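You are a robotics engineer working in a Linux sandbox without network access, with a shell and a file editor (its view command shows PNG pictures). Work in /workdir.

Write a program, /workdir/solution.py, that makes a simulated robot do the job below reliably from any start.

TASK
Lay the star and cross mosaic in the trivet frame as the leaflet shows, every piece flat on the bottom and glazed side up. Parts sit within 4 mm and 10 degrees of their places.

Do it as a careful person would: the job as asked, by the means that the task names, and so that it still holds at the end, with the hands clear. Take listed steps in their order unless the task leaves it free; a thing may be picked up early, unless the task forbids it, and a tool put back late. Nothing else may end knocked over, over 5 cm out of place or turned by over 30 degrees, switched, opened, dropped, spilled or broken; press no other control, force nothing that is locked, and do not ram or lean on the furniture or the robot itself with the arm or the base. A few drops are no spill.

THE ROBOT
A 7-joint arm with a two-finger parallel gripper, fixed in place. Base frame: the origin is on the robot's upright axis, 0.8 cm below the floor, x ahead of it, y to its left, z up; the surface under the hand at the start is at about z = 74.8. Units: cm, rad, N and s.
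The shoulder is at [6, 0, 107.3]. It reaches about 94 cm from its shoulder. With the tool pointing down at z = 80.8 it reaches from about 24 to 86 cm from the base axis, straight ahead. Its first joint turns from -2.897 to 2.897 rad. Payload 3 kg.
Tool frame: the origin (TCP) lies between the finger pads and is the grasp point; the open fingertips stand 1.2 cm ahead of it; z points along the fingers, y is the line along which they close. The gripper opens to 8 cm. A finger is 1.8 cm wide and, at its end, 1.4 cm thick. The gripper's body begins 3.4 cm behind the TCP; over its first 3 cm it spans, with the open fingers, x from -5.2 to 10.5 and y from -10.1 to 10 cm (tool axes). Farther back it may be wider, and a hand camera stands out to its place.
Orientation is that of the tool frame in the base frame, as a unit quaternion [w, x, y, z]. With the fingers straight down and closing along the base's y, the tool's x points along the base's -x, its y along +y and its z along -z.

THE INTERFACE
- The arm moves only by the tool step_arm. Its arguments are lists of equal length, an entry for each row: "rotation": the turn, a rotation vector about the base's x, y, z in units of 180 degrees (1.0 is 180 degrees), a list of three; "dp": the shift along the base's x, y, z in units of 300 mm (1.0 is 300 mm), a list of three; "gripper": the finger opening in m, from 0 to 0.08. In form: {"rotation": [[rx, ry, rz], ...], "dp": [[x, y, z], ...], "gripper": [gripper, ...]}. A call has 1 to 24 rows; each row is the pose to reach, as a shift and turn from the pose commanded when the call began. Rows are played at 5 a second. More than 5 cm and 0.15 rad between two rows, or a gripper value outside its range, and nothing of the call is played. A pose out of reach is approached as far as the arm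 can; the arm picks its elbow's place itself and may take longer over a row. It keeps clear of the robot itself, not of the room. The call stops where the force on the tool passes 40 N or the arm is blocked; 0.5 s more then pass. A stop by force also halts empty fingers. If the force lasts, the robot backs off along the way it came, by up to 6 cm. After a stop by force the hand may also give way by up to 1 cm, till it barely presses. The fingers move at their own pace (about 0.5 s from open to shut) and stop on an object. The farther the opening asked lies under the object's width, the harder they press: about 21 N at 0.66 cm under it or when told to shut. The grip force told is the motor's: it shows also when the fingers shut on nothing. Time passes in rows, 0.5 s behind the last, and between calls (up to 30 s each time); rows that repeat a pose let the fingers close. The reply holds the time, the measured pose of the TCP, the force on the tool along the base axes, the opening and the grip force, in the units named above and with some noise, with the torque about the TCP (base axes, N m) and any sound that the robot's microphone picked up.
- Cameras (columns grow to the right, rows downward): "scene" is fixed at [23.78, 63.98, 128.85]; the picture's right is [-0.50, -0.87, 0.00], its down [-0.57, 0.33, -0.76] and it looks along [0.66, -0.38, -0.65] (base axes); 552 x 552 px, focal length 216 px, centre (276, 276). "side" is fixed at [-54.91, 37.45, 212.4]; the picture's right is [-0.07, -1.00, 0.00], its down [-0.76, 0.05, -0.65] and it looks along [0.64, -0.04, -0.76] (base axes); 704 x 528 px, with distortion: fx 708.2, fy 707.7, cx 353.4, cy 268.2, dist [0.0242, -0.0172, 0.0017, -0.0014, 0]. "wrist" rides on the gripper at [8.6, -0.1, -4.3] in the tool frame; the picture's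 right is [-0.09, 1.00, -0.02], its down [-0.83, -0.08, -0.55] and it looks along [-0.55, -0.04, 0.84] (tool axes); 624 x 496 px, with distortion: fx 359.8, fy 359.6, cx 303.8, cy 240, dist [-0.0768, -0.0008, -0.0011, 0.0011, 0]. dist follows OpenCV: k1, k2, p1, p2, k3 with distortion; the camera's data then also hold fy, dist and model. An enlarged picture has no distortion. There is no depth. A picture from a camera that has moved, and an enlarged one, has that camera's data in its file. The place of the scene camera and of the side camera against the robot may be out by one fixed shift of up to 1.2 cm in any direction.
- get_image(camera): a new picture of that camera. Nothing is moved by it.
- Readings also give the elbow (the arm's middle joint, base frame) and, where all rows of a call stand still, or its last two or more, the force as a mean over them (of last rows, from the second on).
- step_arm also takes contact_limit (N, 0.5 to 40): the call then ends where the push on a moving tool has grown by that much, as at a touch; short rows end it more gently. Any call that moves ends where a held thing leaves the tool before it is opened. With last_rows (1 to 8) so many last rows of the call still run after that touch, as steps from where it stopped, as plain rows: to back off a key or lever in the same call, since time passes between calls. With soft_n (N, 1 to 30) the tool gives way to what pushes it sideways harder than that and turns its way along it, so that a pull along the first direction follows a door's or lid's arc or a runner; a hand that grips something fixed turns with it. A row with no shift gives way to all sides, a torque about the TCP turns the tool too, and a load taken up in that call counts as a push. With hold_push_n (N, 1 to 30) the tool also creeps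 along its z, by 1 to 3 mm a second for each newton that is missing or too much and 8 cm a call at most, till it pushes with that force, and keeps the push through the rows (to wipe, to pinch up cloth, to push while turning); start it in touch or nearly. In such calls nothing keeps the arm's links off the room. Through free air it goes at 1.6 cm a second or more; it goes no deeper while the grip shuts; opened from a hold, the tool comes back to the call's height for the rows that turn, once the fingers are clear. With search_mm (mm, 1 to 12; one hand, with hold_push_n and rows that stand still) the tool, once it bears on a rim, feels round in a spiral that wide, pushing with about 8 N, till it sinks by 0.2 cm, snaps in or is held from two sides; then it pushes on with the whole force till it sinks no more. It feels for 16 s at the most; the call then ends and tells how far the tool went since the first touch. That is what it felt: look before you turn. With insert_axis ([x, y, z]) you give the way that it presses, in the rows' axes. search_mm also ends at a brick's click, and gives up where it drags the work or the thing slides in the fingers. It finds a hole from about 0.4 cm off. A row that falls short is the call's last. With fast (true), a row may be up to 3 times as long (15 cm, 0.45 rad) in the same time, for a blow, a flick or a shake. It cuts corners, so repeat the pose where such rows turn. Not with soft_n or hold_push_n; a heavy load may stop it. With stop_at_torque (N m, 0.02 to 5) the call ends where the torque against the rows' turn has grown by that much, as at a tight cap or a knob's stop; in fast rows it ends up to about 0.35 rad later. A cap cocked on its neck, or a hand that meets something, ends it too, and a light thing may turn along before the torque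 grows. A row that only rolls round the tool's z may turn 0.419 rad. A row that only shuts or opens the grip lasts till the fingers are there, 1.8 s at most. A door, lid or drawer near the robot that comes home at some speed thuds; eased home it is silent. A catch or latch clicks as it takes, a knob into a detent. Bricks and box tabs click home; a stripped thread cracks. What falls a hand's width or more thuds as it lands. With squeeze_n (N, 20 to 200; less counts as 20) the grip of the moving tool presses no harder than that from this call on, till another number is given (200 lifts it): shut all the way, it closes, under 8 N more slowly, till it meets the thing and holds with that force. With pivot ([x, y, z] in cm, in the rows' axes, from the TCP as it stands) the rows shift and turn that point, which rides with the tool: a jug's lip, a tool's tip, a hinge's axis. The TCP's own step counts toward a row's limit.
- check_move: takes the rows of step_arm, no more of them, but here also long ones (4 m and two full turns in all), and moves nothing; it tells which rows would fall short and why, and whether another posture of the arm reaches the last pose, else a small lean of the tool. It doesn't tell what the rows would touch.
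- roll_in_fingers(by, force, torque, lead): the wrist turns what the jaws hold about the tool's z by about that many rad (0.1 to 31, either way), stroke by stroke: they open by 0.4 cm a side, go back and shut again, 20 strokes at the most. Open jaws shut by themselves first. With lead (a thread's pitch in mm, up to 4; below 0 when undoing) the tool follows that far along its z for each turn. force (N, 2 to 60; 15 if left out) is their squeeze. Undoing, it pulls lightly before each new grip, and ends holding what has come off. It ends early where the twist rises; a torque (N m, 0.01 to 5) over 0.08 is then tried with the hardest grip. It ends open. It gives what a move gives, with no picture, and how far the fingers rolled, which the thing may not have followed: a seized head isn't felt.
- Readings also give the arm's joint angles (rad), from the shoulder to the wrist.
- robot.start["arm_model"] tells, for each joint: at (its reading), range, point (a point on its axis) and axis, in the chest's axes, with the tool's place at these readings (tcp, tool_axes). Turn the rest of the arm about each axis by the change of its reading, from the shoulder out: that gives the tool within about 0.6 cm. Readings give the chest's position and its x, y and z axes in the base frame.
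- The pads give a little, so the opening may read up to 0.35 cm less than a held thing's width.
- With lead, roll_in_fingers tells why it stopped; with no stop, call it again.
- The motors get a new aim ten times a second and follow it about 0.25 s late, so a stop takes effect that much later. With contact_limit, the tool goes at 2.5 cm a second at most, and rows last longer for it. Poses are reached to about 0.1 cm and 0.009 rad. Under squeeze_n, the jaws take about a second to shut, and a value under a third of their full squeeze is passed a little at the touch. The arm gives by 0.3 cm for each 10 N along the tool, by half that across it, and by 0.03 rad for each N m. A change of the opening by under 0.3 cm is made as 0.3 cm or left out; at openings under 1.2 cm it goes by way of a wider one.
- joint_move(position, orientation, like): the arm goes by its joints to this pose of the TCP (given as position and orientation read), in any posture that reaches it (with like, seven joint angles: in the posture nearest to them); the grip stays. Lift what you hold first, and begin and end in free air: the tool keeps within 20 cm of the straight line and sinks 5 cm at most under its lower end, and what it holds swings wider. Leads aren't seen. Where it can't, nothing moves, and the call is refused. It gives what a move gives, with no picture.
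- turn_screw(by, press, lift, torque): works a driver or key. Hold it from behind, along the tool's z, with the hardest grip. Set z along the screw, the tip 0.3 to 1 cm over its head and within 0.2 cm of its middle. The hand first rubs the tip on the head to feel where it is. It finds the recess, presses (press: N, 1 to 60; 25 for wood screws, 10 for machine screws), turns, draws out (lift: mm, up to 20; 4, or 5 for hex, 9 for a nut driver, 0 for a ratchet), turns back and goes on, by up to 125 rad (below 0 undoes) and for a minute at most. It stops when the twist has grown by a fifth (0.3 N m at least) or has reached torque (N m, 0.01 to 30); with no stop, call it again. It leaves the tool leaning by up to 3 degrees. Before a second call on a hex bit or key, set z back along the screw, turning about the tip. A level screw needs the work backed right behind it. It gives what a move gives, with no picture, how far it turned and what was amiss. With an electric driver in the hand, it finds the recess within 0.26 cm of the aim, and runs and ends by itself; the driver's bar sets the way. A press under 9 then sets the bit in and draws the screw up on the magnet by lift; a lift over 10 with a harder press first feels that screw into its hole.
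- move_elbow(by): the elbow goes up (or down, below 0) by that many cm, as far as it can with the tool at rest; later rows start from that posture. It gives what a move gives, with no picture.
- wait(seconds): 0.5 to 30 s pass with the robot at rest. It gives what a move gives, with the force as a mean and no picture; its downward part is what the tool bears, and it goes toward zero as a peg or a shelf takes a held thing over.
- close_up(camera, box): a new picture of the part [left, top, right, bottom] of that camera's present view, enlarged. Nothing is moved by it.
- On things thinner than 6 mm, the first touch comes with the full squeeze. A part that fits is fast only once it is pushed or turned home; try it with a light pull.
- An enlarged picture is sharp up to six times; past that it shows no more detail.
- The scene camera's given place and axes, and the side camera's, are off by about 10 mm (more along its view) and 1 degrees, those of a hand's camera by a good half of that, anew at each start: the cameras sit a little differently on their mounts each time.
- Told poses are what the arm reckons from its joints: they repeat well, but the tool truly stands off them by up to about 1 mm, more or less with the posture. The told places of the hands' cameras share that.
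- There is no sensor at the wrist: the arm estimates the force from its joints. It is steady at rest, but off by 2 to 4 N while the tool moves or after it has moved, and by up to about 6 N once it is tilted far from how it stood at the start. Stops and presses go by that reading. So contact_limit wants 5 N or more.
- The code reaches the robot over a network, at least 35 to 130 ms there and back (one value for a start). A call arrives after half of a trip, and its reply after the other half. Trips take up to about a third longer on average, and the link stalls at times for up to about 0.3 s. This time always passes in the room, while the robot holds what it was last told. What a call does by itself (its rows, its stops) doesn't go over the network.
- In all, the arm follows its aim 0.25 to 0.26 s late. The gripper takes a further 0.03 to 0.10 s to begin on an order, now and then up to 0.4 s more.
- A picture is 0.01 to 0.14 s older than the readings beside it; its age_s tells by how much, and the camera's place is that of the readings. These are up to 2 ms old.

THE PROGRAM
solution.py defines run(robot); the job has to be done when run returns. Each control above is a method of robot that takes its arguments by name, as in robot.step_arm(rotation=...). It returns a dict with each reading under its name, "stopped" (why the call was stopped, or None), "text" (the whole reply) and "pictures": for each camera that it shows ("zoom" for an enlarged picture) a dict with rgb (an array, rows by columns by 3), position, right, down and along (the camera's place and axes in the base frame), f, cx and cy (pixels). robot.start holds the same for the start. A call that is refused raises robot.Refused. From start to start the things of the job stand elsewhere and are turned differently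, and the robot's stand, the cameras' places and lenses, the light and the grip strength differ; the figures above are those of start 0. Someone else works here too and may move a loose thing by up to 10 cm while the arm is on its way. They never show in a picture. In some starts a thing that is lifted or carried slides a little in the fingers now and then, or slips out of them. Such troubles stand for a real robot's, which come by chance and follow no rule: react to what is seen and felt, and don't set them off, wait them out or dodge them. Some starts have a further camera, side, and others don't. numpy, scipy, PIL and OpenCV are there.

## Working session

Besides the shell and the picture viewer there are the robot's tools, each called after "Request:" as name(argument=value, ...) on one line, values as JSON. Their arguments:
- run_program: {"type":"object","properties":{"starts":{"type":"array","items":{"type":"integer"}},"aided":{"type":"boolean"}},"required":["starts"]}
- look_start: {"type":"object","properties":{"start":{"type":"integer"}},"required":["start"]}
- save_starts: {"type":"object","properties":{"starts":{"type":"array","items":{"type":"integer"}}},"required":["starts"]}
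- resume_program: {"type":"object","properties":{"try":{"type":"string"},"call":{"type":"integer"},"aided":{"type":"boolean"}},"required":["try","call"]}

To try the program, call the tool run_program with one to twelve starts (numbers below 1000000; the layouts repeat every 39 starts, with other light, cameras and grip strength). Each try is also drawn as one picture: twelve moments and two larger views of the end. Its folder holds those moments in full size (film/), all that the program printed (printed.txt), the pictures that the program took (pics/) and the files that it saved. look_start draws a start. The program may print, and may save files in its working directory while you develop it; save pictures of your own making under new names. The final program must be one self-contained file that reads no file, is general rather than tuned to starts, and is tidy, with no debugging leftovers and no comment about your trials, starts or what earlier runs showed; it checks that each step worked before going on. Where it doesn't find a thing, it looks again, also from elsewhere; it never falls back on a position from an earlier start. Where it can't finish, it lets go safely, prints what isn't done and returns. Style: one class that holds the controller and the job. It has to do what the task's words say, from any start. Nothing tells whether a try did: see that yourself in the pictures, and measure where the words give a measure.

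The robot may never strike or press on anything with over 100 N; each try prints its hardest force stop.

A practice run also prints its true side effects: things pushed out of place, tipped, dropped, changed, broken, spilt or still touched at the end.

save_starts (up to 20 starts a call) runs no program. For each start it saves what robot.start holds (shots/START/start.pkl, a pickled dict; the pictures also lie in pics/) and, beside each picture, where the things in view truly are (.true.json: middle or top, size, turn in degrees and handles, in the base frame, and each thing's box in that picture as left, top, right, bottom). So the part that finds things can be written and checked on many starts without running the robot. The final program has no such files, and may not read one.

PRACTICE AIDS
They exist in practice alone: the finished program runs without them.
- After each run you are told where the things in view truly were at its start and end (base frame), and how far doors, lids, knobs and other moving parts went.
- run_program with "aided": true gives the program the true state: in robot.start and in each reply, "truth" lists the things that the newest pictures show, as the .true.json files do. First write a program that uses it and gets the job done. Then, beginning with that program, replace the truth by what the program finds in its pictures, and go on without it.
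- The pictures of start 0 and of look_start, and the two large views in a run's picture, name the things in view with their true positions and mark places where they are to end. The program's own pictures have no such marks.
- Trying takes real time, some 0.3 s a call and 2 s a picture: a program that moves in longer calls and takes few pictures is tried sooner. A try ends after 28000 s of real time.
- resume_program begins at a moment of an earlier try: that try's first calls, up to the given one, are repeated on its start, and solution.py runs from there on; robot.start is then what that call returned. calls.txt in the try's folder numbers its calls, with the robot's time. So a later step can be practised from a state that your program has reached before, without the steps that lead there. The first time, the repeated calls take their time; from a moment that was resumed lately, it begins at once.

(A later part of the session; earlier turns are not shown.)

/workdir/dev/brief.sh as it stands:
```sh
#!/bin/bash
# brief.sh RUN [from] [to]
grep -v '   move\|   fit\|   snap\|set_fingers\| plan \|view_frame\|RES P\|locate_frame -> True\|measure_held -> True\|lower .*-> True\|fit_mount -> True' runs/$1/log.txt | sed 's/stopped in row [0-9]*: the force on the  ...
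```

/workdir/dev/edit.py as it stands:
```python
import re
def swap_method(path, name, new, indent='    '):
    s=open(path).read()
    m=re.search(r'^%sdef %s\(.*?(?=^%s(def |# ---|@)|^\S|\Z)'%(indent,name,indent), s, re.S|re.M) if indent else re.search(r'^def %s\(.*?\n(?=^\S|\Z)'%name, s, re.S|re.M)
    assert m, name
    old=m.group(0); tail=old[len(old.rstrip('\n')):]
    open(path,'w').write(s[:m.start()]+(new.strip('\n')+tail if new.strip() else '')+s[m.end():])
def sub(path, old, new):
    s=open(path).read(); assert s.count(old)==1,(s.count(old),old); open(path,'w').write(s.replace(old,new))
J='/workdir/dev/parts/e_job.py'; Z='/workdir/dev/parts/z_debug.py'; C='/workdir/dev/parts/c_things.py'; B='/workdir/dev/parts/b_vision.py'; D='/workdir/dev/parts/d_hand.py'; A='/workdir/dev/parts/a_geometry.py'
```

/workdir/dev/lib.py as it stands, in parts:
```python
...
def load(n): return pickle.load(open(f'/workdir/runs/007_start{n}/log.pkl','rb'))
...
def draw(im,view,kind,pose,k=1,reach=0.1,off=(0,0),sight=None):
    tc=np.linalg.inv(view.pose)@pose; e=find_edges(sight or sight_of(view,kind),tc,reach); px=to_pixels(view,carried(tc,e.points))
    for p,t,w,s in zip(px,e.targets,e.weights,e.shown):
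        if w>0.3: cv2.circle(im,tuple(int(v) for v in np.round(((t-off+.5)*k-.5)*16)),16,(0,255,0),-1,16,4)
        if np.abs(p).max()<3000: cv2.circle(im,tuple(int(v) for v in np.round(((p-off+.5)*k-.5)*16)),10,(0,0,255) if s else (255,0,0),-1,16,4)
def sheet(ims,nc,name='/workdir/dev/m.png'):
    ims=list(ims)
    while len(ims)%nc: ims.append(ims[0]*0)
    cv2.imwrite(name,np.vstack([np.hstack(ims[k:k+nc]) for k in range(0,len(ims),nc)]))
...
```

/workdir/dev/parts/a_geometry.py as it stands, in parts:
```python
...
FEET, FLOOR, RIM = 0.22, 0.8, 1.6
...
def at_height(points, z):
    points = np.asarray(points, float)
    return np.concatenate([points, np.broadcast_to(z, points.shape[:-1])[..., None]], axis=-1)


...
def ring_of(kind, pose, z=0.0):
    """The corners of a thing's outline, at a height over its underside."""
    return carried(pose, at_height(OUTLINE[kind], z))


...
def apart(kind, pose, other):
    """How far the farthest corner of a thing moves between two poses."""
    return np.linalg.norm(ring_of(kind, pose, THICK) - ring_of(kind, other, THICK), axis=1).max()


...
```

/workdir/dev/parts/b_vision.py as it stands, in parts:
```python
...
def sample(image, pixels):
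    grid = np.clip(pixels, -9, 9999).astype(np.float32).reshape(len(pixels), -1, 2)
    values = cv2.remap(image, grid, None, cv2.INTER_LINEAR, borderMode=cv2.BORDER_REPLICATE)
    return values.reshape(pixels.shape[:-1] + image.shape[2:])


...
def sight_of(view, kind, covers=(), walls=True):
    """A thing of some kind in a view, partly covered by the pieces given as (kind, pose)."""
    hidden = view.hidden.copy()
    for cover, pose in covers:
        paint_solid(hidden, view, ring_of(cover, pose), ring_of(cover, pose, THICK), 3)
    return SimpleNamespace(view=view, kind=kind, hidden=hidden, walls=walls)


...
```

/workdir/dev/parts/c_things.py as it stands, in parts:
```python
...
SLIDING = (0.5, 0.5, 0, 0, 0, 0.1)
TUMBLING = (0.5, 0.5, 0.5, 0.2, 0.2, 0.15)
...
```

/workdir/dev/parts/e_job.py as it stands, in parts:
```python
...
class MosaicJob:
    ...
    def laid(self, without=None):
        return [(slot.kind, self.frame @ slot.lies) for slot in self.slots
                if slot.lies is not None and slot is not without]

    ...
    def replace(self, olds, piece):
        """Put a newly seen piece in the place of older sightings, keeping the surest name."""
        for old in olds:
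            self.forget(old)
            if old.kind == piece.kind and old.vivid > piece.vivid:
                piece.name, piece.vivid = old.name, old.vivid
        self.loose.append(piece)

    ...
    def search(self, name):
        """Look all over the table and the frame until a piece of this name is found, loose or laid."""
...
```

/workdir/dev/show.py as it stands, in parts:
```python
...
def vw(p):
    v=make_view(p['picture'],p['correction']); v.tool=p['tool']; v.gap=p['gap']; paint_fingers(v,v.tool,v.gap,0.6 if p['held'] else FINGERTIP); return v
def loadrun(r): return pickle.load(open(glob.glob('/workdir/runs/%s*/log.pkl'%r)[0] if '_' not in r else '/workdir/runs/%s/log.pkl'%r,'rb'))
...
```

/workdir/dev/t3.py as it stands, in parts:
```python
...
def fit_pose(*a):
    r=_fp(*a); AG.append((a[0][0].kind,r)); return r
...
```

```bash
cd /workdir && mkdir -p dev/old/v3 && cp dev/parts/* dev/old/v3/ && cat > dev/insp.py <<'EOF'
import re,glob,sys,numpy as np,collections
D=collections.defaultdict(list)
for f in sorted(sum((glob.glob(f'/workdir/runs/{a}*/log.txt') for a in sys.argv[1:]),[])):
    for l in open(f):
        m=re.search(r'inspect (.*?) (\d+) \[(.*?)\] RES (\w+) dz (\S+) FIT \[(.*?)\] \[(.*?)\] \[(.*?)\]',l)
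        if m:
            ag=np.array(m[8].split(),float); D[(len(ag),m[1].split()[-1],m[4])].append((ag.mean(),float(m[5]),np.array(m[7].split(),float).mean(),f.split('/')[-2],m[3]))
for k in sorted(D):
    a=np.array([x[:3] for x in D[k]]); print(k,len(a),'agree',np.percentile(a[:,0],[0,5,50,95,100]).round(2),'dz',np.percentile(a[:,1],[0,50,95,100]).round(2),'seen',a[:,2].min(), [x[3][9:]+':'+x[4] for x in D[k]][:6] if k[2]=='None' else '')
EOF
python3 dev/insp.py 017; grep -c " review " runs/017*/log.txt | tr '\n' ' '; grep -h "locate_frame -> False" -B1 runs/017*/log.txt | grep "fit frame" | cut -c1-100 | head -20
```

```text
(1, 'corner', 'None') 7 agree [0.58 0.58 0.59 0.62 0.62] dz [0. 0. 0. 0.] seen 1.0 ['18:view49', '21:view42', '23:view24', '3:view27', '7:view21', '7:view61']
(1, 'corner', 'P') 63 agree [0.63 0.63 0.81 0.96 0.99] dz [0. 0. 0. 0.] seen 0.74 
(1, 'cross', 'P') 10 agree [0.64 0.64 0.68 0.78 0.78] dz [0. 0. 0. 0.] seen 1.0 
(1, 'edge', 'None') 2 agree [0.61 0.61 0.62 0.62 0.62] dz [0. 0. 0. 0.] seen 1.0 ['1:view58', '19:view58']
(1, 'edge', 'P') 38 agree [0.62 0.65 0.92 1.   1.  ] dz [0. 0. 0. 0.] seen 1.0 
(1, 'star', 'P') 42 agree [0.66 0.67 0.73 0.85 0.87] dz [0. 0. 0. 0.] seen 1.0 
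(2, 'corner', 'None') 29 agree [0.32 0.6  0.76 0.82 0.84] dz [0.15 0.38 0.53 0.58] seen 1.0 ['1:view62, view76', '1:view174, view188', '1:view176, view190', '1:view234, view248', '1:view289, view303', '17:view103, view117']
(2, 'corner', 'P') 235 agree [0.64 0.71 0.8  0.87 0.96] dz [0.02 0.24 0.33 0.35] seen 1.0 
(2, 'corner', 'Pempty') 20 agree [0.51 0.59 0.68 0.82 0.82] dz [0.3  0.38 0.45 0.62] seen 1.0 
(2, 'cross', 'P') 52 agree [0.68 0.71 0.82 0.9  0.91] dz [0.05 0.22 0.3  0.35] seen 1.0 
(2, 'cross', 'Pempty') 19 agree [0.   0.   0.04 0.45 0.46] dz [0.04 0.14 0.62 0.76] seen 1.0 
(2, 'edge', 'None') 17 agree [0.32 0.53 0.88 0.92 0.92] dz [0.19 0.39 0.52 0.69] seen 1.0 ['1:view179, view193', '1:view294, view308', '21:view131, view145', '21:view216, view230', '23:view134, view148', '23:view163, view177']
(2, 'edge', 'P') 218 agree [0.75 0.8  0.88 0.93 0.97] dz [0.01 0.21 0.32 0.35] seen 1.0 
(2, 'edge', 'Pempty') 49 agree [0.36 0.44 0.48 0.89 0.9 ] dz [0.13 0.36 0.51 1.  ] seen 1.0 
(2, 'star', 'None') 7 agree [0.59 0.63 0.76 0.85 0.86] dz [0.21 0.35 0.4  0.42] seen 1.0 ['1:view182, view196', '23:view138, view152', '24:view103, view117', '3:view168, view182', '3:view252, view266', '3:view254, view268']
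(2, 'star', 'P') 228 agree [0.68 0.76 0.84 0.92 0.96] dz [0.01 0.2  0.31 0.34] seen 1.0 
(2, 'star', 'Pempty') 49 agree [0.09 0.11 0.25 0.61 0.78] dz [0.08 0.6  0.94 1.28] seen 1.0 
runs/017_start1/log.txt:9 runs/017_start17/log.txt:4 runs/017_start18/log.txt:2 runs/017_start19/log.txt:5 runs/017_start21/log.txt:8 runs/017_start23/log.txt:6 runs/017_start24/log.txt:10 runs/017_start3/log.txt:12 runs/017_start7/log.txt:8 runs/017_start8/log.txt:7 
```

```bash
cd /workdir && grep "inspect" runs/017_start18/log.txt | cut -c1-150 | tail -22; cat > dev/t4.py <<'EOF'
exec(open('/workdir/dev/show.py').read())
P,S=loadrun(sys.argv[1]); ims=[]
for a in sys.argv[2:]:
    k,*ids=map(int,a.split(',')); slot=S['slots'][k]; sights=[]
    for i in ids:
        v=vw(P[i]); v.pose=np.linalg.inv(P[i]['frame'])@v.pose; sights.append(sight_of(v,slot.kind,walls=False))
    pose,seen,ag=max((fit_pose(sights,slot.place,SLIDING if len(ids)==1 else TUMBLING,r) for r in ((0.2,0.15,0.1),(0.45,0.3,0.2,0.1))),key=lambda f:f[2])
    print(a,seen,ag,ring_of(slot.kind,pose)[:,2].round(2)-FLOOR)
    for i,s in zip(ids,sights):
        im=P[i]['picture']['rgb'][:496,:624,::-1].copy(); draw(im,s.view,slot.kind,pose,1,sight=s); ims.append(cv2.copyMakeBorder(im,0,496-im.shape[0],0,624-im.shape[1],0))
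sheet(ims,3)
EOF
```

```text
 355.9 c285 inspect edge 4 [view85] RES P dz 0.00 FIT [ 0.61  0.59  0.    0.    0.   -0.01] [1.] [0.65]
 389.2 c313 inspect edge 7 [view91] RES P dz 0.00 FIT [ 0.29 -0.08  0.    0.    0.   -0.02] [1.] [0.96]
 480.0 c372 inspect edge 5 [view101] RES P dz 0.00 FIT [-0.04  0.13  0.    0.    0.   -0.05] [1.] [0.98]
 541.9 c412 inspect edge 6 [view109] RES P dz 0.00 FIT [ 0.13 -0.17  0.    0.    0.    0.07] [1.] [0.97]
 578.1 c440 inspect blue star 9 [view115] RES P dz 0.00 FIT [-0.34  1.21  0.    0.    0.   -0.01] [1.] [0.73]
 610.3 c467 inspect blue star 8 [view121] RES P dz 0.00 FIT [-0.33  0.71  0.    0.    0.    0.04] [1.] [0.73]
 648.5 c497 inspect yellow star 10 [view127] RES P dz 0.00 FIT [ 0.01  0.89  0.    0.    0.   -0.03] [1.] [0.73]
 683.6 c526 inspect yellow star 11 [view133] RES P dz 0.00 FIT [-1.13  1.21  0.    0.    0.   -0.09] [1.] [0.73]
 718.7 c554 inspect cross 12 [view139] RES P dz 0.00 FIT [-1.22  0.63  0.    0.    0.   -0.08] [1.] [0.65]
 727.1 c574 inspect corner 0 [view141, view155] RES P dz 0.12 FIT [ 0.91 -0.8   0.54  0.03 -0.23  0.01] [1. 1.] [0.8  0.82]
 727.1 c575 inspect corner 1 [view142, view156] RES P dz 0.34 FIT [ 0.85 -0.53  0.16  0.08 -1.09  0.04] [1. 1.] [0.78 0.7 ]
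 727.1 c576 inspect corner 2 [view143, view157] RES P dz 0.31 FIT [-1.71  1.5  -1.14  1.47  0.67 -0.39] [1. 1.] [0.9  0.73]
 727.1 c577 inspect corner 3 [view144, view158] RES P dz 0.25 FIT [ 1.29  0.08 -0.28 -0.13 -0.95  0.13] [1. 1.] [0.82 0.79]
 727.1 c578 inspect edge 4 [view145, view159] RES P dz 0.20 FIT [ 0.27 -0.13  1.25  0.15  0.25 -0.07] [1. 1.] [0.91 0.94]
 727.1 c579 inspect edge 5 [view146, view160] RES P dz 0.30 FIT [ 0.07  1.16 -0.11  1.03 -0.03 -0.04] [1. 1.] [0.79 0.9 ]
 727.1 c580 inspect edge 6 [view147, view161] RES P dz 0.18 FIT [-0.03  0.34 -1.27  1.   -0.01  0.06] [1. 1.] [0.87 0.84]
 727.1 c581 inspect edge 7 [view148, view162] RES P dz 0.21 FIT [-0.02  0.83  0.39  0.56 -0.14  0.08] [1. 1.] [0.85 0.9 ]
 727.1 c582 inspect blue star 8 [view149, view163] RES P dz 0.23 FIT [-0.05 -0.47  0.79 -0.36  0.33  0.04] [1. 1.] [0.88 0.7 ]
 727.1 c583 inspect blue star 9 [view150, view164] RES P dz 0.25 FIT [ 0.37  0.25  1.03 -0.03 -0.48  0.04] [1. 1.] [0.81 0.89]
 727.1 c584 inspect yellow star 10 [view151, view165] RES P dz 0.19 FIT [ 0.84  0.17  0.36 -0.33 -0.37 -0.05] [1. 1.] [0.77 0.79]
 727.1 c585 inspect yellow star 11 [view152, view166] RES P dz 0.14 FIT [-0.74  0.37 -0.3   0.17  0.34 -0.02] [1. 1.] [0.92 0.64]
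 727.1 c586 inspect cross 12 [view153, view167] RES P dz 0.07 FIT [-0.38 -0.16  0.5  -0.06  0.06 -0.02] [1. 1.] [0.75 0.71]
```

```bash
cd /workdir && python3 dev/t4.py 017_start18 4,85 10,127 12,139 1,142,156 5,146,160 9,150,164
```

```text
4,85 1.0 0.6496049325088773 [0. 0. 0. 0. 0. 0. 0. 0. 0.]
10,127 1.0 0.7277027583958182 [0. 0. 0. 0. 0. 0. 0. 0. 0. 0. 0. 0. 0. 0. 0. 0.]
12,139 1.0 0.6549846014214854 [0. 0. 0. 0. 0. 0. 0. 0. 0. 0. 0. 0. 0. 0. 0. 0.]
1,142,156 1.0 0.7381107124463786 [0.03 0.34 0.27 0.11 0.12 0.05]
5,146,160 1.0 0.8401195823711689 [-0.01  0.01  0.08  0.08  0.22  0.3   0.21  0.07  0.07]
9,150,164 1.0 0.8503459403105529 [ 0.25  0.2   0.2   0.14  0.09  0.05 -0.01  0.   -0.04  0.    0.    0.07  0.11  0.15  0.21  0.21]
```

View /workdir/dev/m.png

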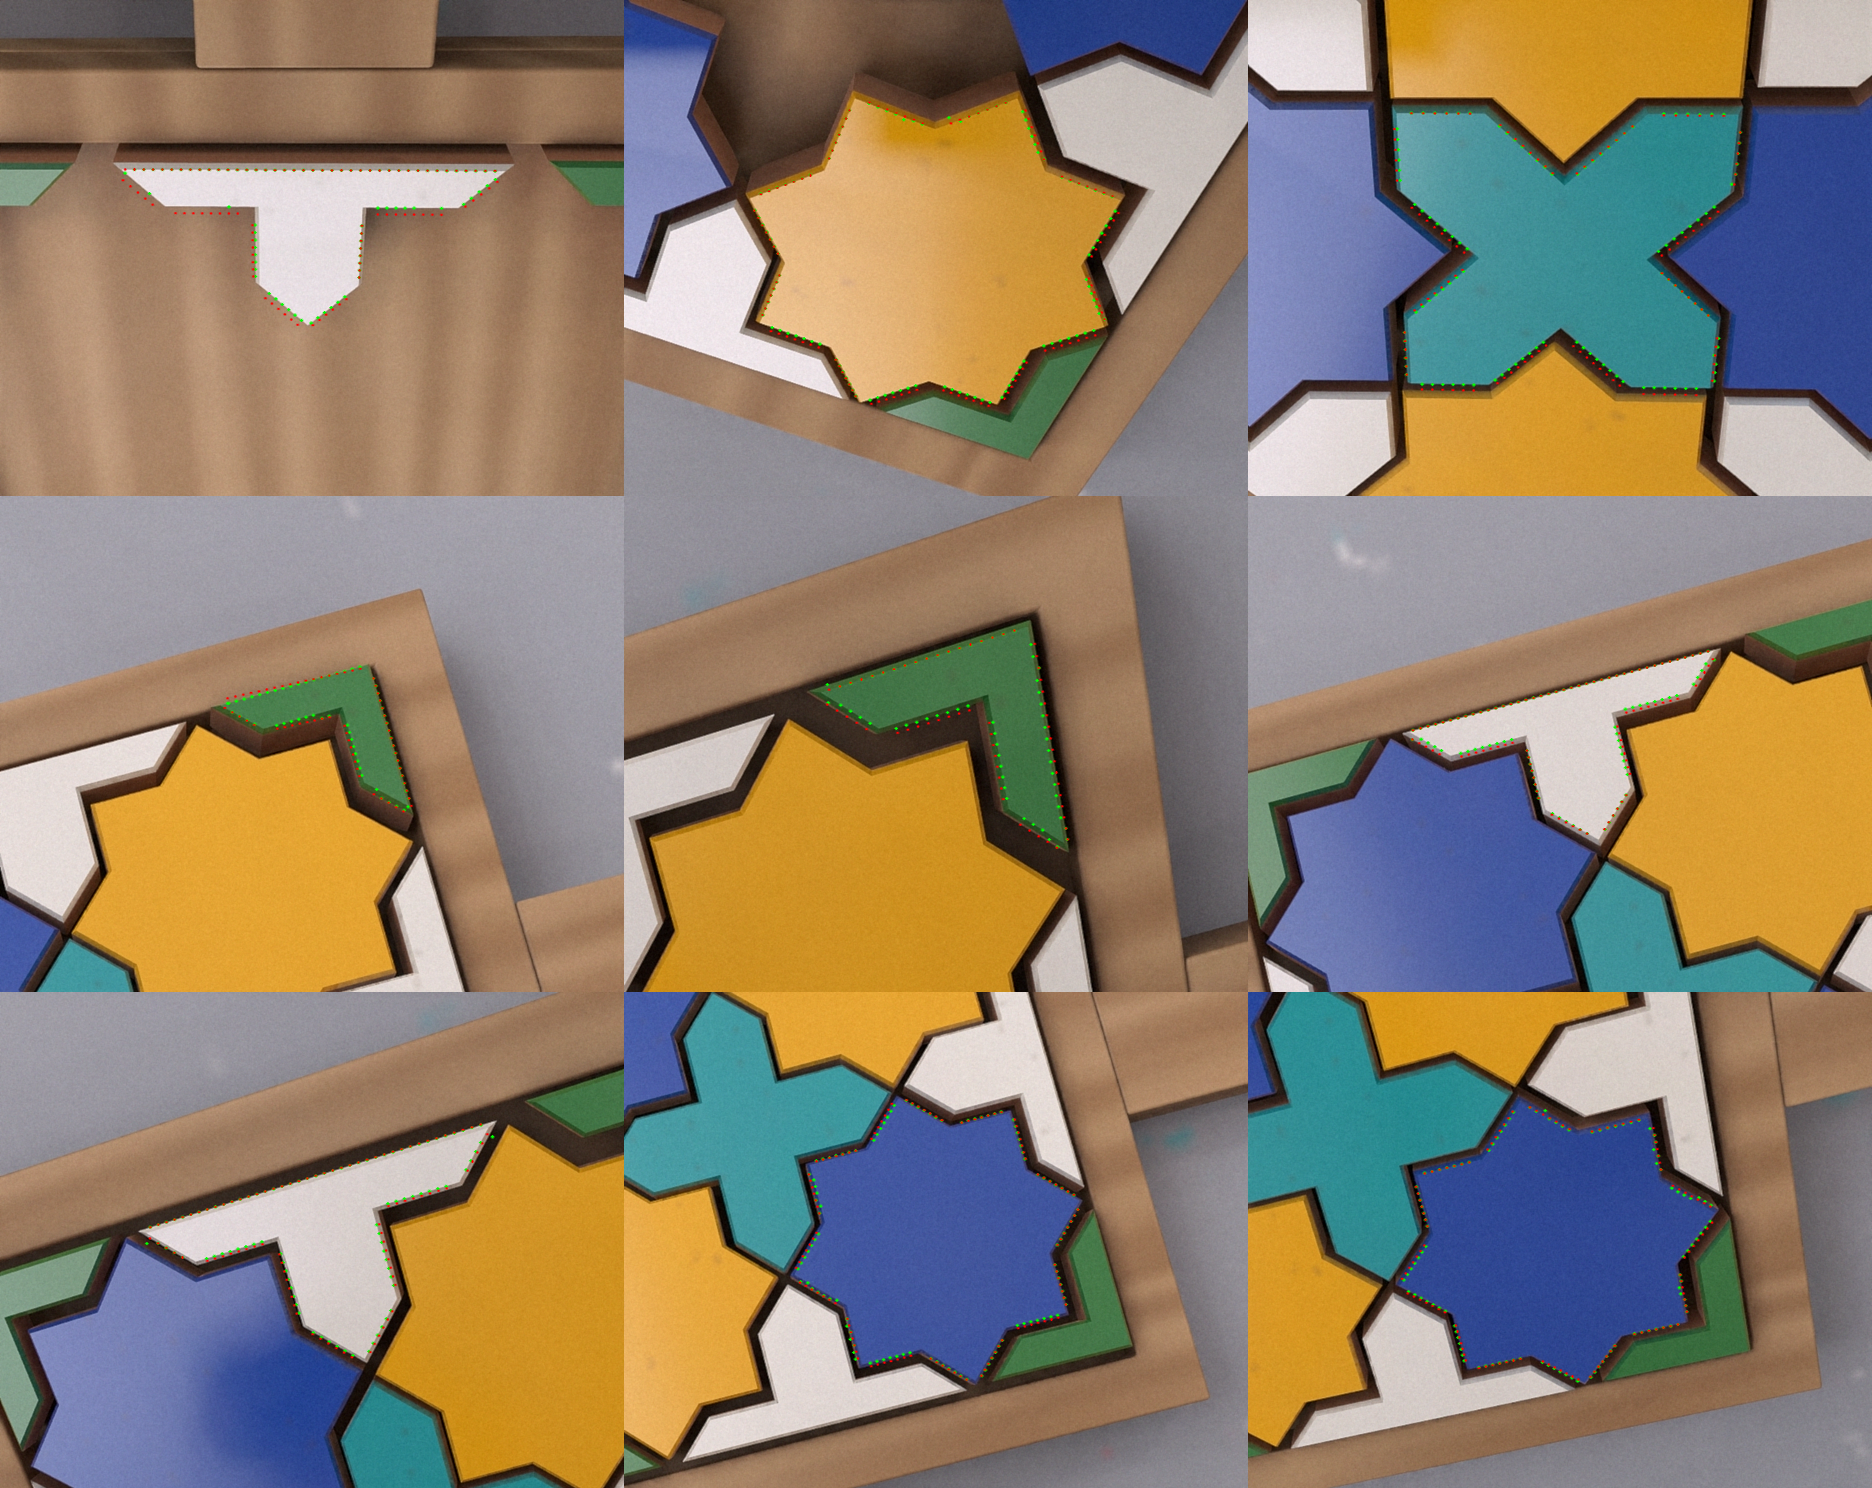

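```bash
cd /workdir && cat > dev/mkinsp.py <<'EOF'
exec(open('/workdir/dev/show.py').read())
import re,random
random.seed(1); out=[]
for f in sorted(glob.glob('/workdir/runs/017*/log.txt')):
    r=f.split('/')[-2]; P,S=loadrun(r); laid=set(); items=[]
    for l in open(f):
        m=re.search(r'inspect (.*?) (\d+) \[(.*?)\] RES (\w+)',l)
        if m:
            ids=[int(x) for x in re.findall(r'\d+',m[3])]; k=int(m[2])
            if len(ids)==1: laid.add(k)
            items.append((r,k,k in laid,ids,m[4]))
    two=[x for x in items if len(x[3])==2]
    pick=[x for x in items if len(x[3])==1]
    for grp,n in (([x for x in two if x[2] and x[4]!='P'],6),([x for x in two if x[2] and x[4]=='P'],8),([x for x in two if not x[2]],8)): pick+=random.sample(grp,min(n,len(grp)))
    for r,k,there,ids,_ in pick:
        ps=[]
        for i in ids:
            p=dict(P[i]); p['picture']=dict(p['picture']); p['picture']['rgb']=cv2.imencode('.jpg',p['picture']['rgb'],[1,97])[1]; ps.append(p)
        out.append((r,ids,S['slots'][k],there,ps))
    del P
pickle.dump(out,open('/workdir/dev/insp.pkl','wb')); print(len(out))
EOF
python3 dev/mkinsp.py; ls -la dev/insp.pkl; cat > dev/t5.py <<'EOF'
exec(open('/workdir/dev/show.py').read())
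import collections
src=open('/workdir/dev/parts/b_vision.py').read()
for a,b in zip(sys.argv[1::2],sys.argv[2::2]):
    assert a in src,a; src=src.replace(a,b)
exec(src)
D=collections.defaultdict(list)
for r,ids,slot,there,ps in pickle.load(open('/workdir/dev/insp.pkl','rb')):
    sights=[]
    for p in ps:
        p=dict(p); p['picture']=dict(p['picture']); p['picture']['rgb']=cv2.imdecode(p['picture']['rgb'],1); v=vw(p); v.pose=np.linalg.inv(p['frame'])@v.pose; sights.append(sight_of(v,slot.kind,walls=False))
    pose,seen,ag=max((fit_pose(sights,slot.place,SLIDING if len(ids)==1 else TUMBLING,re) for re in ((0.2,0.15,0.1),(0.45,0.3,0.2,0.1))),key=lambda f:f[2])
    D[len(ids),there,slot.kind].append((ag,np.abs(ring_of(slot.kind,pose)[:,2]-FLOOR).max(),apart(slot.kind,pose,slot.place),r[9:]+':'+str(ids)))
for k in sorted(D):
    a=np.array([x[:3] for x in D[k]]); print(k,len(a),'agree',np.percentile(a[:,0],[0,10,50,100]).round(2),'dz',np.percentile(a[:,1],[50,90,100]).round(2),'off',np.median(a[:,2]).round(2),D[k][a[:,0].argmin() if k[1] else a[:,0].argmax()][3],D[k][a[:,1].argmax()][3])
EOF
(python3 dev/t5.py "slope ** 2 / (slope ** 2 + 0.04 ** 2) / (1 + (unlike / 0.35) ** 2)" "slope / (slope + 0.5) / (1 + (unlike / 0.7) ** 2)" > /tmp/a.txt & python3 dev/t5.py "slope ** 2 / (slope ** 2 + 0.04 ** 2) / (1 + (unlike / 0.35) ** 2)" "slope / (slope + 0.5) / (1 + (unlike / 0.7) ** 2)" "np.where(open_wall[:, None], wall, face)" "np.where((slant > 0.25)[:, None], at_height(points, top - 0.35), face)" > /tmp/b.txt; wait); cat /tmp/a.txt; echo; cat /tmp/b.txt
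```

```text
358
-rw-r--r-- 1 agent agent 50003103 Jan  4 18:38 dev/insp.pkl
(1, True, 'corner') 70 agree [0.58 0.64 0.89 1.  ] dz [0. 0. 0.] off 0.15 23:[60] 1:[22]
(1, True, 'cross') 10 agree [0.6  0.63 0.78 0.99] dz [0. 0. 0.] off 0.09 19:[243] 1:[172]
(1, True, 'edge') 40 agree [0.9  0.97 0.99 1.  ] dz [0. 0. 0.] off 0.05 19:[94] 1:[52]
(1, True, 'star') 42 agree [0.67 0.7  0.8  0.96] dz [0. 0. 0.] off 0.06 1:[148] 1:[148]
(2, False, 'corner') 5 agree [0.62 0.62 0.63 0.65] dz [0.36 0.4  0.41] off 0.48 3:[32, 46] 8:[35, 49]
(2, False, 'cross') 13 agree [0.   0.01 0.34 0.46] dz [0.44 0.93 1.03] off 0.49 24:[252, 266] 24:[252, 266]
(2, False, 'edge') 23 agree [0.36 0.45 0.48 0.58] dz [0.33 0.49 0.82] off 0.41 21:[49, 63] 21:[49, 63]
(2, False, 'star') 31 agree [0.09 0.12 0.22 0.46] dz [0.44 0.66 1.47] off 0.59 19:[167, 181] 19:[69, 83]
(2, True, 'corner') 52 agree [0.69 0.78 0.84 0.99] dz [0.17 0.36 0.43] off 0.19 18:[54, 68] 24:[350, 364]
(2, True, 'cross') 2 agree [0.93 0.93 0.94 0.95] dz [0.12 0.13 0.13] off 0.14 23:[214, 228] 7:[175, 189]
(2, True, 'edge') 40 agree [0.39 0.93 0.96 0.99] dz [0.08 0.18 0.21] off 0.11 24:[214, 228] 7:[197, 211]
(2, True, 'star') 30 agree [0.82 0.87 0.91 0.98] dz [0.11 0.25 0.29] off 0.15 21:[137, 151] 8:[198, 212]

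(1, True, 'corner') 70 agree [0.6  0.84 0.93 1.  ] dz [0. 0. 0.] off 0.15 7:[61] 1:[22]
(1, True, 'cross') 10 agree [0.94 0.96 0.98 1.  ] dz [0. 0. 0.] off 0.06 8:[132] 1:[172]
(1, True, 'edge') 40 agree [0.9  0.97 0.99 1.  ] dz [0. 0. 0.] off 0.05 19:[94] 1:[52]
(1, True, 'star') 42 agree [0.77 0.83 0.88 0.94] dz [0. 0. 0.] off 0.05 21:[106] 1:[148]
(2, False, 'corner') 5 agree [0.62 0.62 0.64 0.65] dz [0.36 0.4  0.41] off 0.48 3:[31, 45] 8:[35, 49]
(2, False, 'cross') 13 agree [0.   0.01 0.34 0.46] dz [0.44 1.03 1.04] off 0.49 24:[252, 266] 24:[252, 266]
(2, False, 'edge') 23 agree [0.39 0.45 0.48 0.58] dz [0.33 0.5  0.82] off 0.41 21:[49, 63] 21:[49, 63]
(2, False, 'star') 31 agree [0.09 0.12 0.22 0.46] dz [0.47 0.68 1.47] off 0.6 19:[167, 181] 19:[69, 83]
(2, True, 'corner') 52 agree [0.7  0.82 0.88 0.99] dz [0.07 0.19 0.21] off 0.15 18:[54, 68] 3:[125, 139]
(2, True, 'cross') 2 agree [0.93 0.93 0.94 0.95] dz [0.12 0.13 0.13] off 0.14 23:[214, 228] 7:[175, 189]
(2, True, 'edge') 40 agree [0.39 0.89 0.95 0.99] dz [0.09 0.19 0.21] off 0.12 24:[214, 228] 7:[197, 211]
(2, True, 'star') 30 agree [0.82 0.87 0.91 0.98] dz [0.09 0.18 0.27] off 0.11 21:[137, 151] 3:[335, 349]
```

```bash
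cd /workdir && (python3 dev/t5.py "np.where(open_wall[:, None], wall, face)" "np.where((slant > 0.25)[:, None], at_height(points, top - 0.35), face)" > /tmp/a.txt & python3 dev/t5.py "slope ** 2 / (slope ** 2 + 0.04 ** 2) / (1 + (unlike / 0.35) ** 2)" "slope / (slope + 0.15) / (1 + (unlike / 0.5) ** 2)" "np.where(open_wall[:, None], wall, face)" "np.where((slant > 0.25)[:, None], at_height(points, top - 0.35), face)" > /tmp/b.txt; wait); cat /tmp/a.txt; echo; cat /tmp/b.txt; python3 - <<'EOF'
exec(open('/workdir/dev/edit.py').read())
sub(B,"np.where(open_wall[:, None], wall, face)","np.where((slant > 0.25)[:, None], at_height(points, top - 0.4), face)")
EOF
python3 dev/t4.py 017_start7 0,61 1,61 2,61 3,61 | cut -c1-60;  grep "view61\]" runs/017_start7/log.txt | cut -c1-120; grep "view214" runs/017_start24/log.txt | tail -1| cut -c1-150
```

```text
(1, True, 'corner') 70 agree [0.55 0.68 0.89 0.99] dz [0. 0. 0.] off 0.14 7:[61] 1:[22]
(1, True, 'cross') 10 agree [0.93 0.95 0.97 0.99] dz [0. 0. 0.] off 0.06 8:[132] 1:[172]
(1, True, 'edge') 40 agree [0.89 0.92 0.98 1.  ] dz [0. 0. 0.] off 0.05 19:[94] 1:[52]
(1, True, 'star') 42 agree [0.69 0.8  0.85 0.92] dz [0. 0. 0.] off 0.05 21:[106] 1:[148]
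(2, False, 'corner') 5 agree [0.62 0.62 0.64 0.65] dz [0.36 0.4  0.41] off 0.48 3:[32, 46] 8:[35, 49]
(2, False, 'cross') 13 agree [0.   0.01 0.35 0.47] dz [0.34 0.72 1.1 ] off 0.39 24:[220, 234] 19:[215, 229]
(2, False, 'edge') 23 agree [0.41 0.45 0.48 0.55] dz [0.33 0.5  0.91] off 0.41 19:[65, 79] 21:[49, 63]
(2, False, 'star') 31 agree [0.09 0.12 0.22 0.42] dz [0.59 0.91 1.23] off 0.7 19:[167, 181] 18:[62, 76]
(2, True, 'corner') 52 agree [0.74 0.78 0.86 0.96] dz [0.12 0.22 0.25] off 0.18 21:[213, 227] 7:[165, 179]
(2, True, 'cross') 2 agree [0.87 0.88 0.88 0.88] dz [0.12 0.13 0.13] off 0.14 23:[214, 228] 7:[175, 189]
(2, True, 'edge') 40 agree [0.39 0.82 0.88 0.95] dz [0.1  0.22 0.39] off 0.14 24:[214, 228] 23:[134, 148]
(2, True, 'star') 30 agree [0.74 0.8  0.84 0.92] dz [0.14 0.19 0.32] off 0.16 1:[296, 310] 23:[138, 152]

(1, True, 'corner') 70 agree [0.63 0.72 0.92 1.  ] dz [0. 0. 0.] off 0.15 7:[61] 1:[22]
(1, True, 'cross') 10 agree [0.94 0.96 0.98 1.  ] dz [0. 0. 0.] off 0.06 8:[132] 1:[172]
(1, True, 'edge') 40 agree [0.89 0.96 0.99 1.  ] dz [0. 0. 0.] off 0.05 19:[94] 1:[52]
(1, True, 'star') 42 agree [0.7  0.82 0.88 0.92] dz [0. 0. 0.] off 0.05 21:[106] 1:[148]
(2, False, 'corner') 5 agree [0.62 0.62 0.65 0.65] dz [0.36 0.4  0.41] off 0.48 3:[31, 45] 8:[35, 49]
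(2, False, 'cross') 13 agree [0.   0.   0.37 0.5 ] dz [0.6  0.82 0.95] off 0.64 24:[220, 234] 19:[215, 229]
(2, False, 'edge') 23 agree [0.4  0.45 0.48 0.58] dz [0.34 0.49 0.82] off 0.41 21:[49, 63] 21:[49, 63]
(2, False, 'star') 31 agree [0.09 0.11 0.23 0.45] dz [0.42 0.76 1.48] off 0.52 19:[167, 181] 19:[69, 83]
(2, True, 'corner') 52 agree [0.69 0.8  0.88 0.99] dz [0.09 0.19 0.22] off 0.16 18:[54, 68] 8:[277, 291]
(2, True, 'cross') 2 agree [0.88 0.89 0.91 0.94] dz [0.12 0.13 0.13] off 0.14 23:[214, 228] 7:[175, 189]
(2, True, 'edge') 40 agree [0.4  0.87 0.92 0.99] dz [0.08 0.2  0.24] off 0.11 24:[214, 228] 8:[252, 266]
(2, True, 'star') 30 agree [0.81 0.84 0.89 0.97] dz [0.08 0.2  0.29] off 0.11 21:[278, 292] 23:[138, 152]
0,61 0.0 0.0 [0. 0. 0. 0. 0. 0.]
1,61 0.0 0.0 [0. 0. 0. 0. 0. 0.]
2,61 1.0 0.5539961246549983 [0. 0. 0. 0. 0. 0.]
3,61 0.0 0.0 [0. 0. 0. 0. 0. 0.]
 193.5 c172 inspect corner 2 [view61] RES None dz 0.00 FIT [2.62 0.54 0.   0.   0.   0.54] [1.] [0.62]
 788.9 c681 inspect edge 6 [view214, view228] RES None dz 0.69 FIT [ 1.53  1.98  2.53  1.28 -1.39  0.78] [1. 1.] [0.29 0.36]
```

```bash
cd /workdir && python3 - <<'EOF'
exec(open('/workdir/dev/edit.py').read())
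sub(B,"slope ** 2 / (slope ** 2 + 0.04 ** 2) / (1 + (unlike / 0.35) ** 2)","slope / (slope + 0.5) / (1 + (unlike / 0.7) ** 2)")
EOF
python3 dev/t4.py 017_start24 6,214,228; cp dev/m.png /tmp/1.png; python3 dev/t4.py 017_start7 2,61; cp dev/m.png /tmp/2.png; k=$(grep "view54, view68" runs/017_start18/log.txt | awk '{print $5}'); python3 dev/t4.py 017_start18 $k,54,68; cp dev/m.png /tmp/3.png;  k=$(grep "view31, view45" runs/017_start3/log.txt | awk '{print $5}'); python3 dev/t4.py 017_start3 $k,31,45; python3 -c "
import cv2,numpy as np
a,b,c,d=[cv2.imread(f) for f in ('/tmp/1.png','/tmp/2.png','/tmp/3.png','/workdir/dev/m.png')]
cv2.imwrite('/workdir/dev/m.png',cv2.resize(np.vstack([np.hstack([a[:,:1248],b[:,:624]]),np.hstack([c[:,:1248],d[:,:624]])]),None,fx=.85,fy=.85,interpolation=3))"; W=170 dev/brief.sh 017_start24 | awk '$1>690 && $1<860' | grep -v Pempty
```

```text
6,214,228 1.0 0.38633132400340553 [ 0.02  0.04  0.02  0.01 -0.02 -0.04 -0.02  0.01  0.  ]
2,61 1.0 0.6127871336359865 [0. 0. 0. 0. 0. 0.]
3,54,68 1.0 0.7006728875660437 [0.09 0.15 0.16 0.12 0.17 0.17]
2,31,45 1.0 0.6335651475784951 [-0.29 -0.35 -0.33 -0.3  -0.27 -0.25]
 724.9 c611 notice_tumbled [view170, view184] corner [51.45 31.19 73.2 ] -> None []
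 724.9 c611 review corner -> None
 733.1 c617 notice_tumbled [view198, view199] corner [57.11 41.39 74.42] -> None []
 733.1 c617 look_for corner [57.11 41.39 73.21] -> None
 733.1 c617 search corner -> None
 745.6 c625 take <yellow star P(66.02 22.02 73.22 y0.0)> <P(0.00 0.00 1.96 y-22.5) 5.69 0.00> -> True
 764.1 c641 lay <yellow star P(3.20 -3.20 0.80 y0.0)> P(3.20 -3.20 0.80 y135.0) -> True
 777.2 c652 take <cross P(44.20 15.10 73.22 y33.2)> <P(0.00 0.00 1.96 y-135.0) 4.29 0.00> -> True
 779.5 c653 !! STOP S(51.44 31.21 78.67 y16.0 l0.0 r0.0) at S(50.32 28.80 78.64 y25.4 l-0.1 r0.2) stopped in row 9: the held thing left the tool; the commanded pose is no
 780.6 c654 lay <cross P(0.00 0.00 0.80 y0.0)> P(0.00 0.00 0.80 y180.0) -> False
 788.9 c676 inspect corner 1 [view209, view223] RES None dz 0.38 FIT [ 1.34 -0.32 -0.34 -0.13 -1.43  0.08] [1. 1.] [0.67 0.78]
 788.9 c679 inspect edge 4 [view212, view226] RES None dz 0.38 FIT [ 0.45  1.4  -0.87  1.55 -0.18  0.1 ] [1. 1.] [0.94 0.78]
 788.9 c681 inspect edge 6 [view214, view228] RES None dz 0.69 FIT [ 1.53  1.98  2.53  1.28 -1.39  0.78] [1. 1.] [0.29 0.36]
 788.9 c687 notice_tumbled [view207, view221] cross [51.44 31.18 73.22] -> None [<cross P(48.80 25.51 75.33 y-0.3)>]
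 788.9 c687 note_mishap S(60.21 32.58 91.30 y-4.6 l-36.0 r0.1) -> None
 788.9 c687 note_mishap S(51.84 33.05 90.63 y-4.4 l-6.0 r0.2) -> None
 788.9 c687 note_mishap S(60.21 32.58 91.30 y-4.6 l-36.0 r0.1) -> None
 788.9 c687 note_mishap S(51.84 33.05 90.63 y-4.4 l-6.0 r0.2) -> None
 788.9 c687 review cross -> None
 788.9 c687 look_for cross S(50.32 28.80 78.64 y25.4 l-0.1 r0.2) -> None
 802.4 c694 take <cross P(48.78 25.49 75.29 y-0.3 t0.6)> <P(0.00 0.00 1.96 y135.0) 4.29 0.00> -> True
 802.4 c694 resting_place -> P(64.00 18.00 73.22 y0.0)
 816.9 c703 put_down -> None
 823.5 c709 notice_tumbled [view237, view238] cross [63.99 18.04 74.42] -> None [<cross P(64.02 18.03 73.22 y-0.0)>]
 823.5 c709 look_for cross S(63.99 18.04 83.58 y-45.1 l-0.3 r0.0) -> None
 830.9 c729 inspect corner 0 [view240, view254] RES None dz 0.38 FIT [ 2.51  0.49 -0.23  0.38 -1.35  0.5 ] [1. 1.] [0.64 0.67]
 830.9 c741 notice_tumbled [view239, view253] corner [51.43 31.18 73.2 ] -> None []
 830.9 c741 note_mishap S(59.01 26.49 91.32 y-45.1 l-35.9 r0.0) -> None
 830.9 c741 note_mishap S(53.02 32.32 90.55 y-45.1 l-6.1 r0.3) -> None
 830.9 c741 review corner -> None
```

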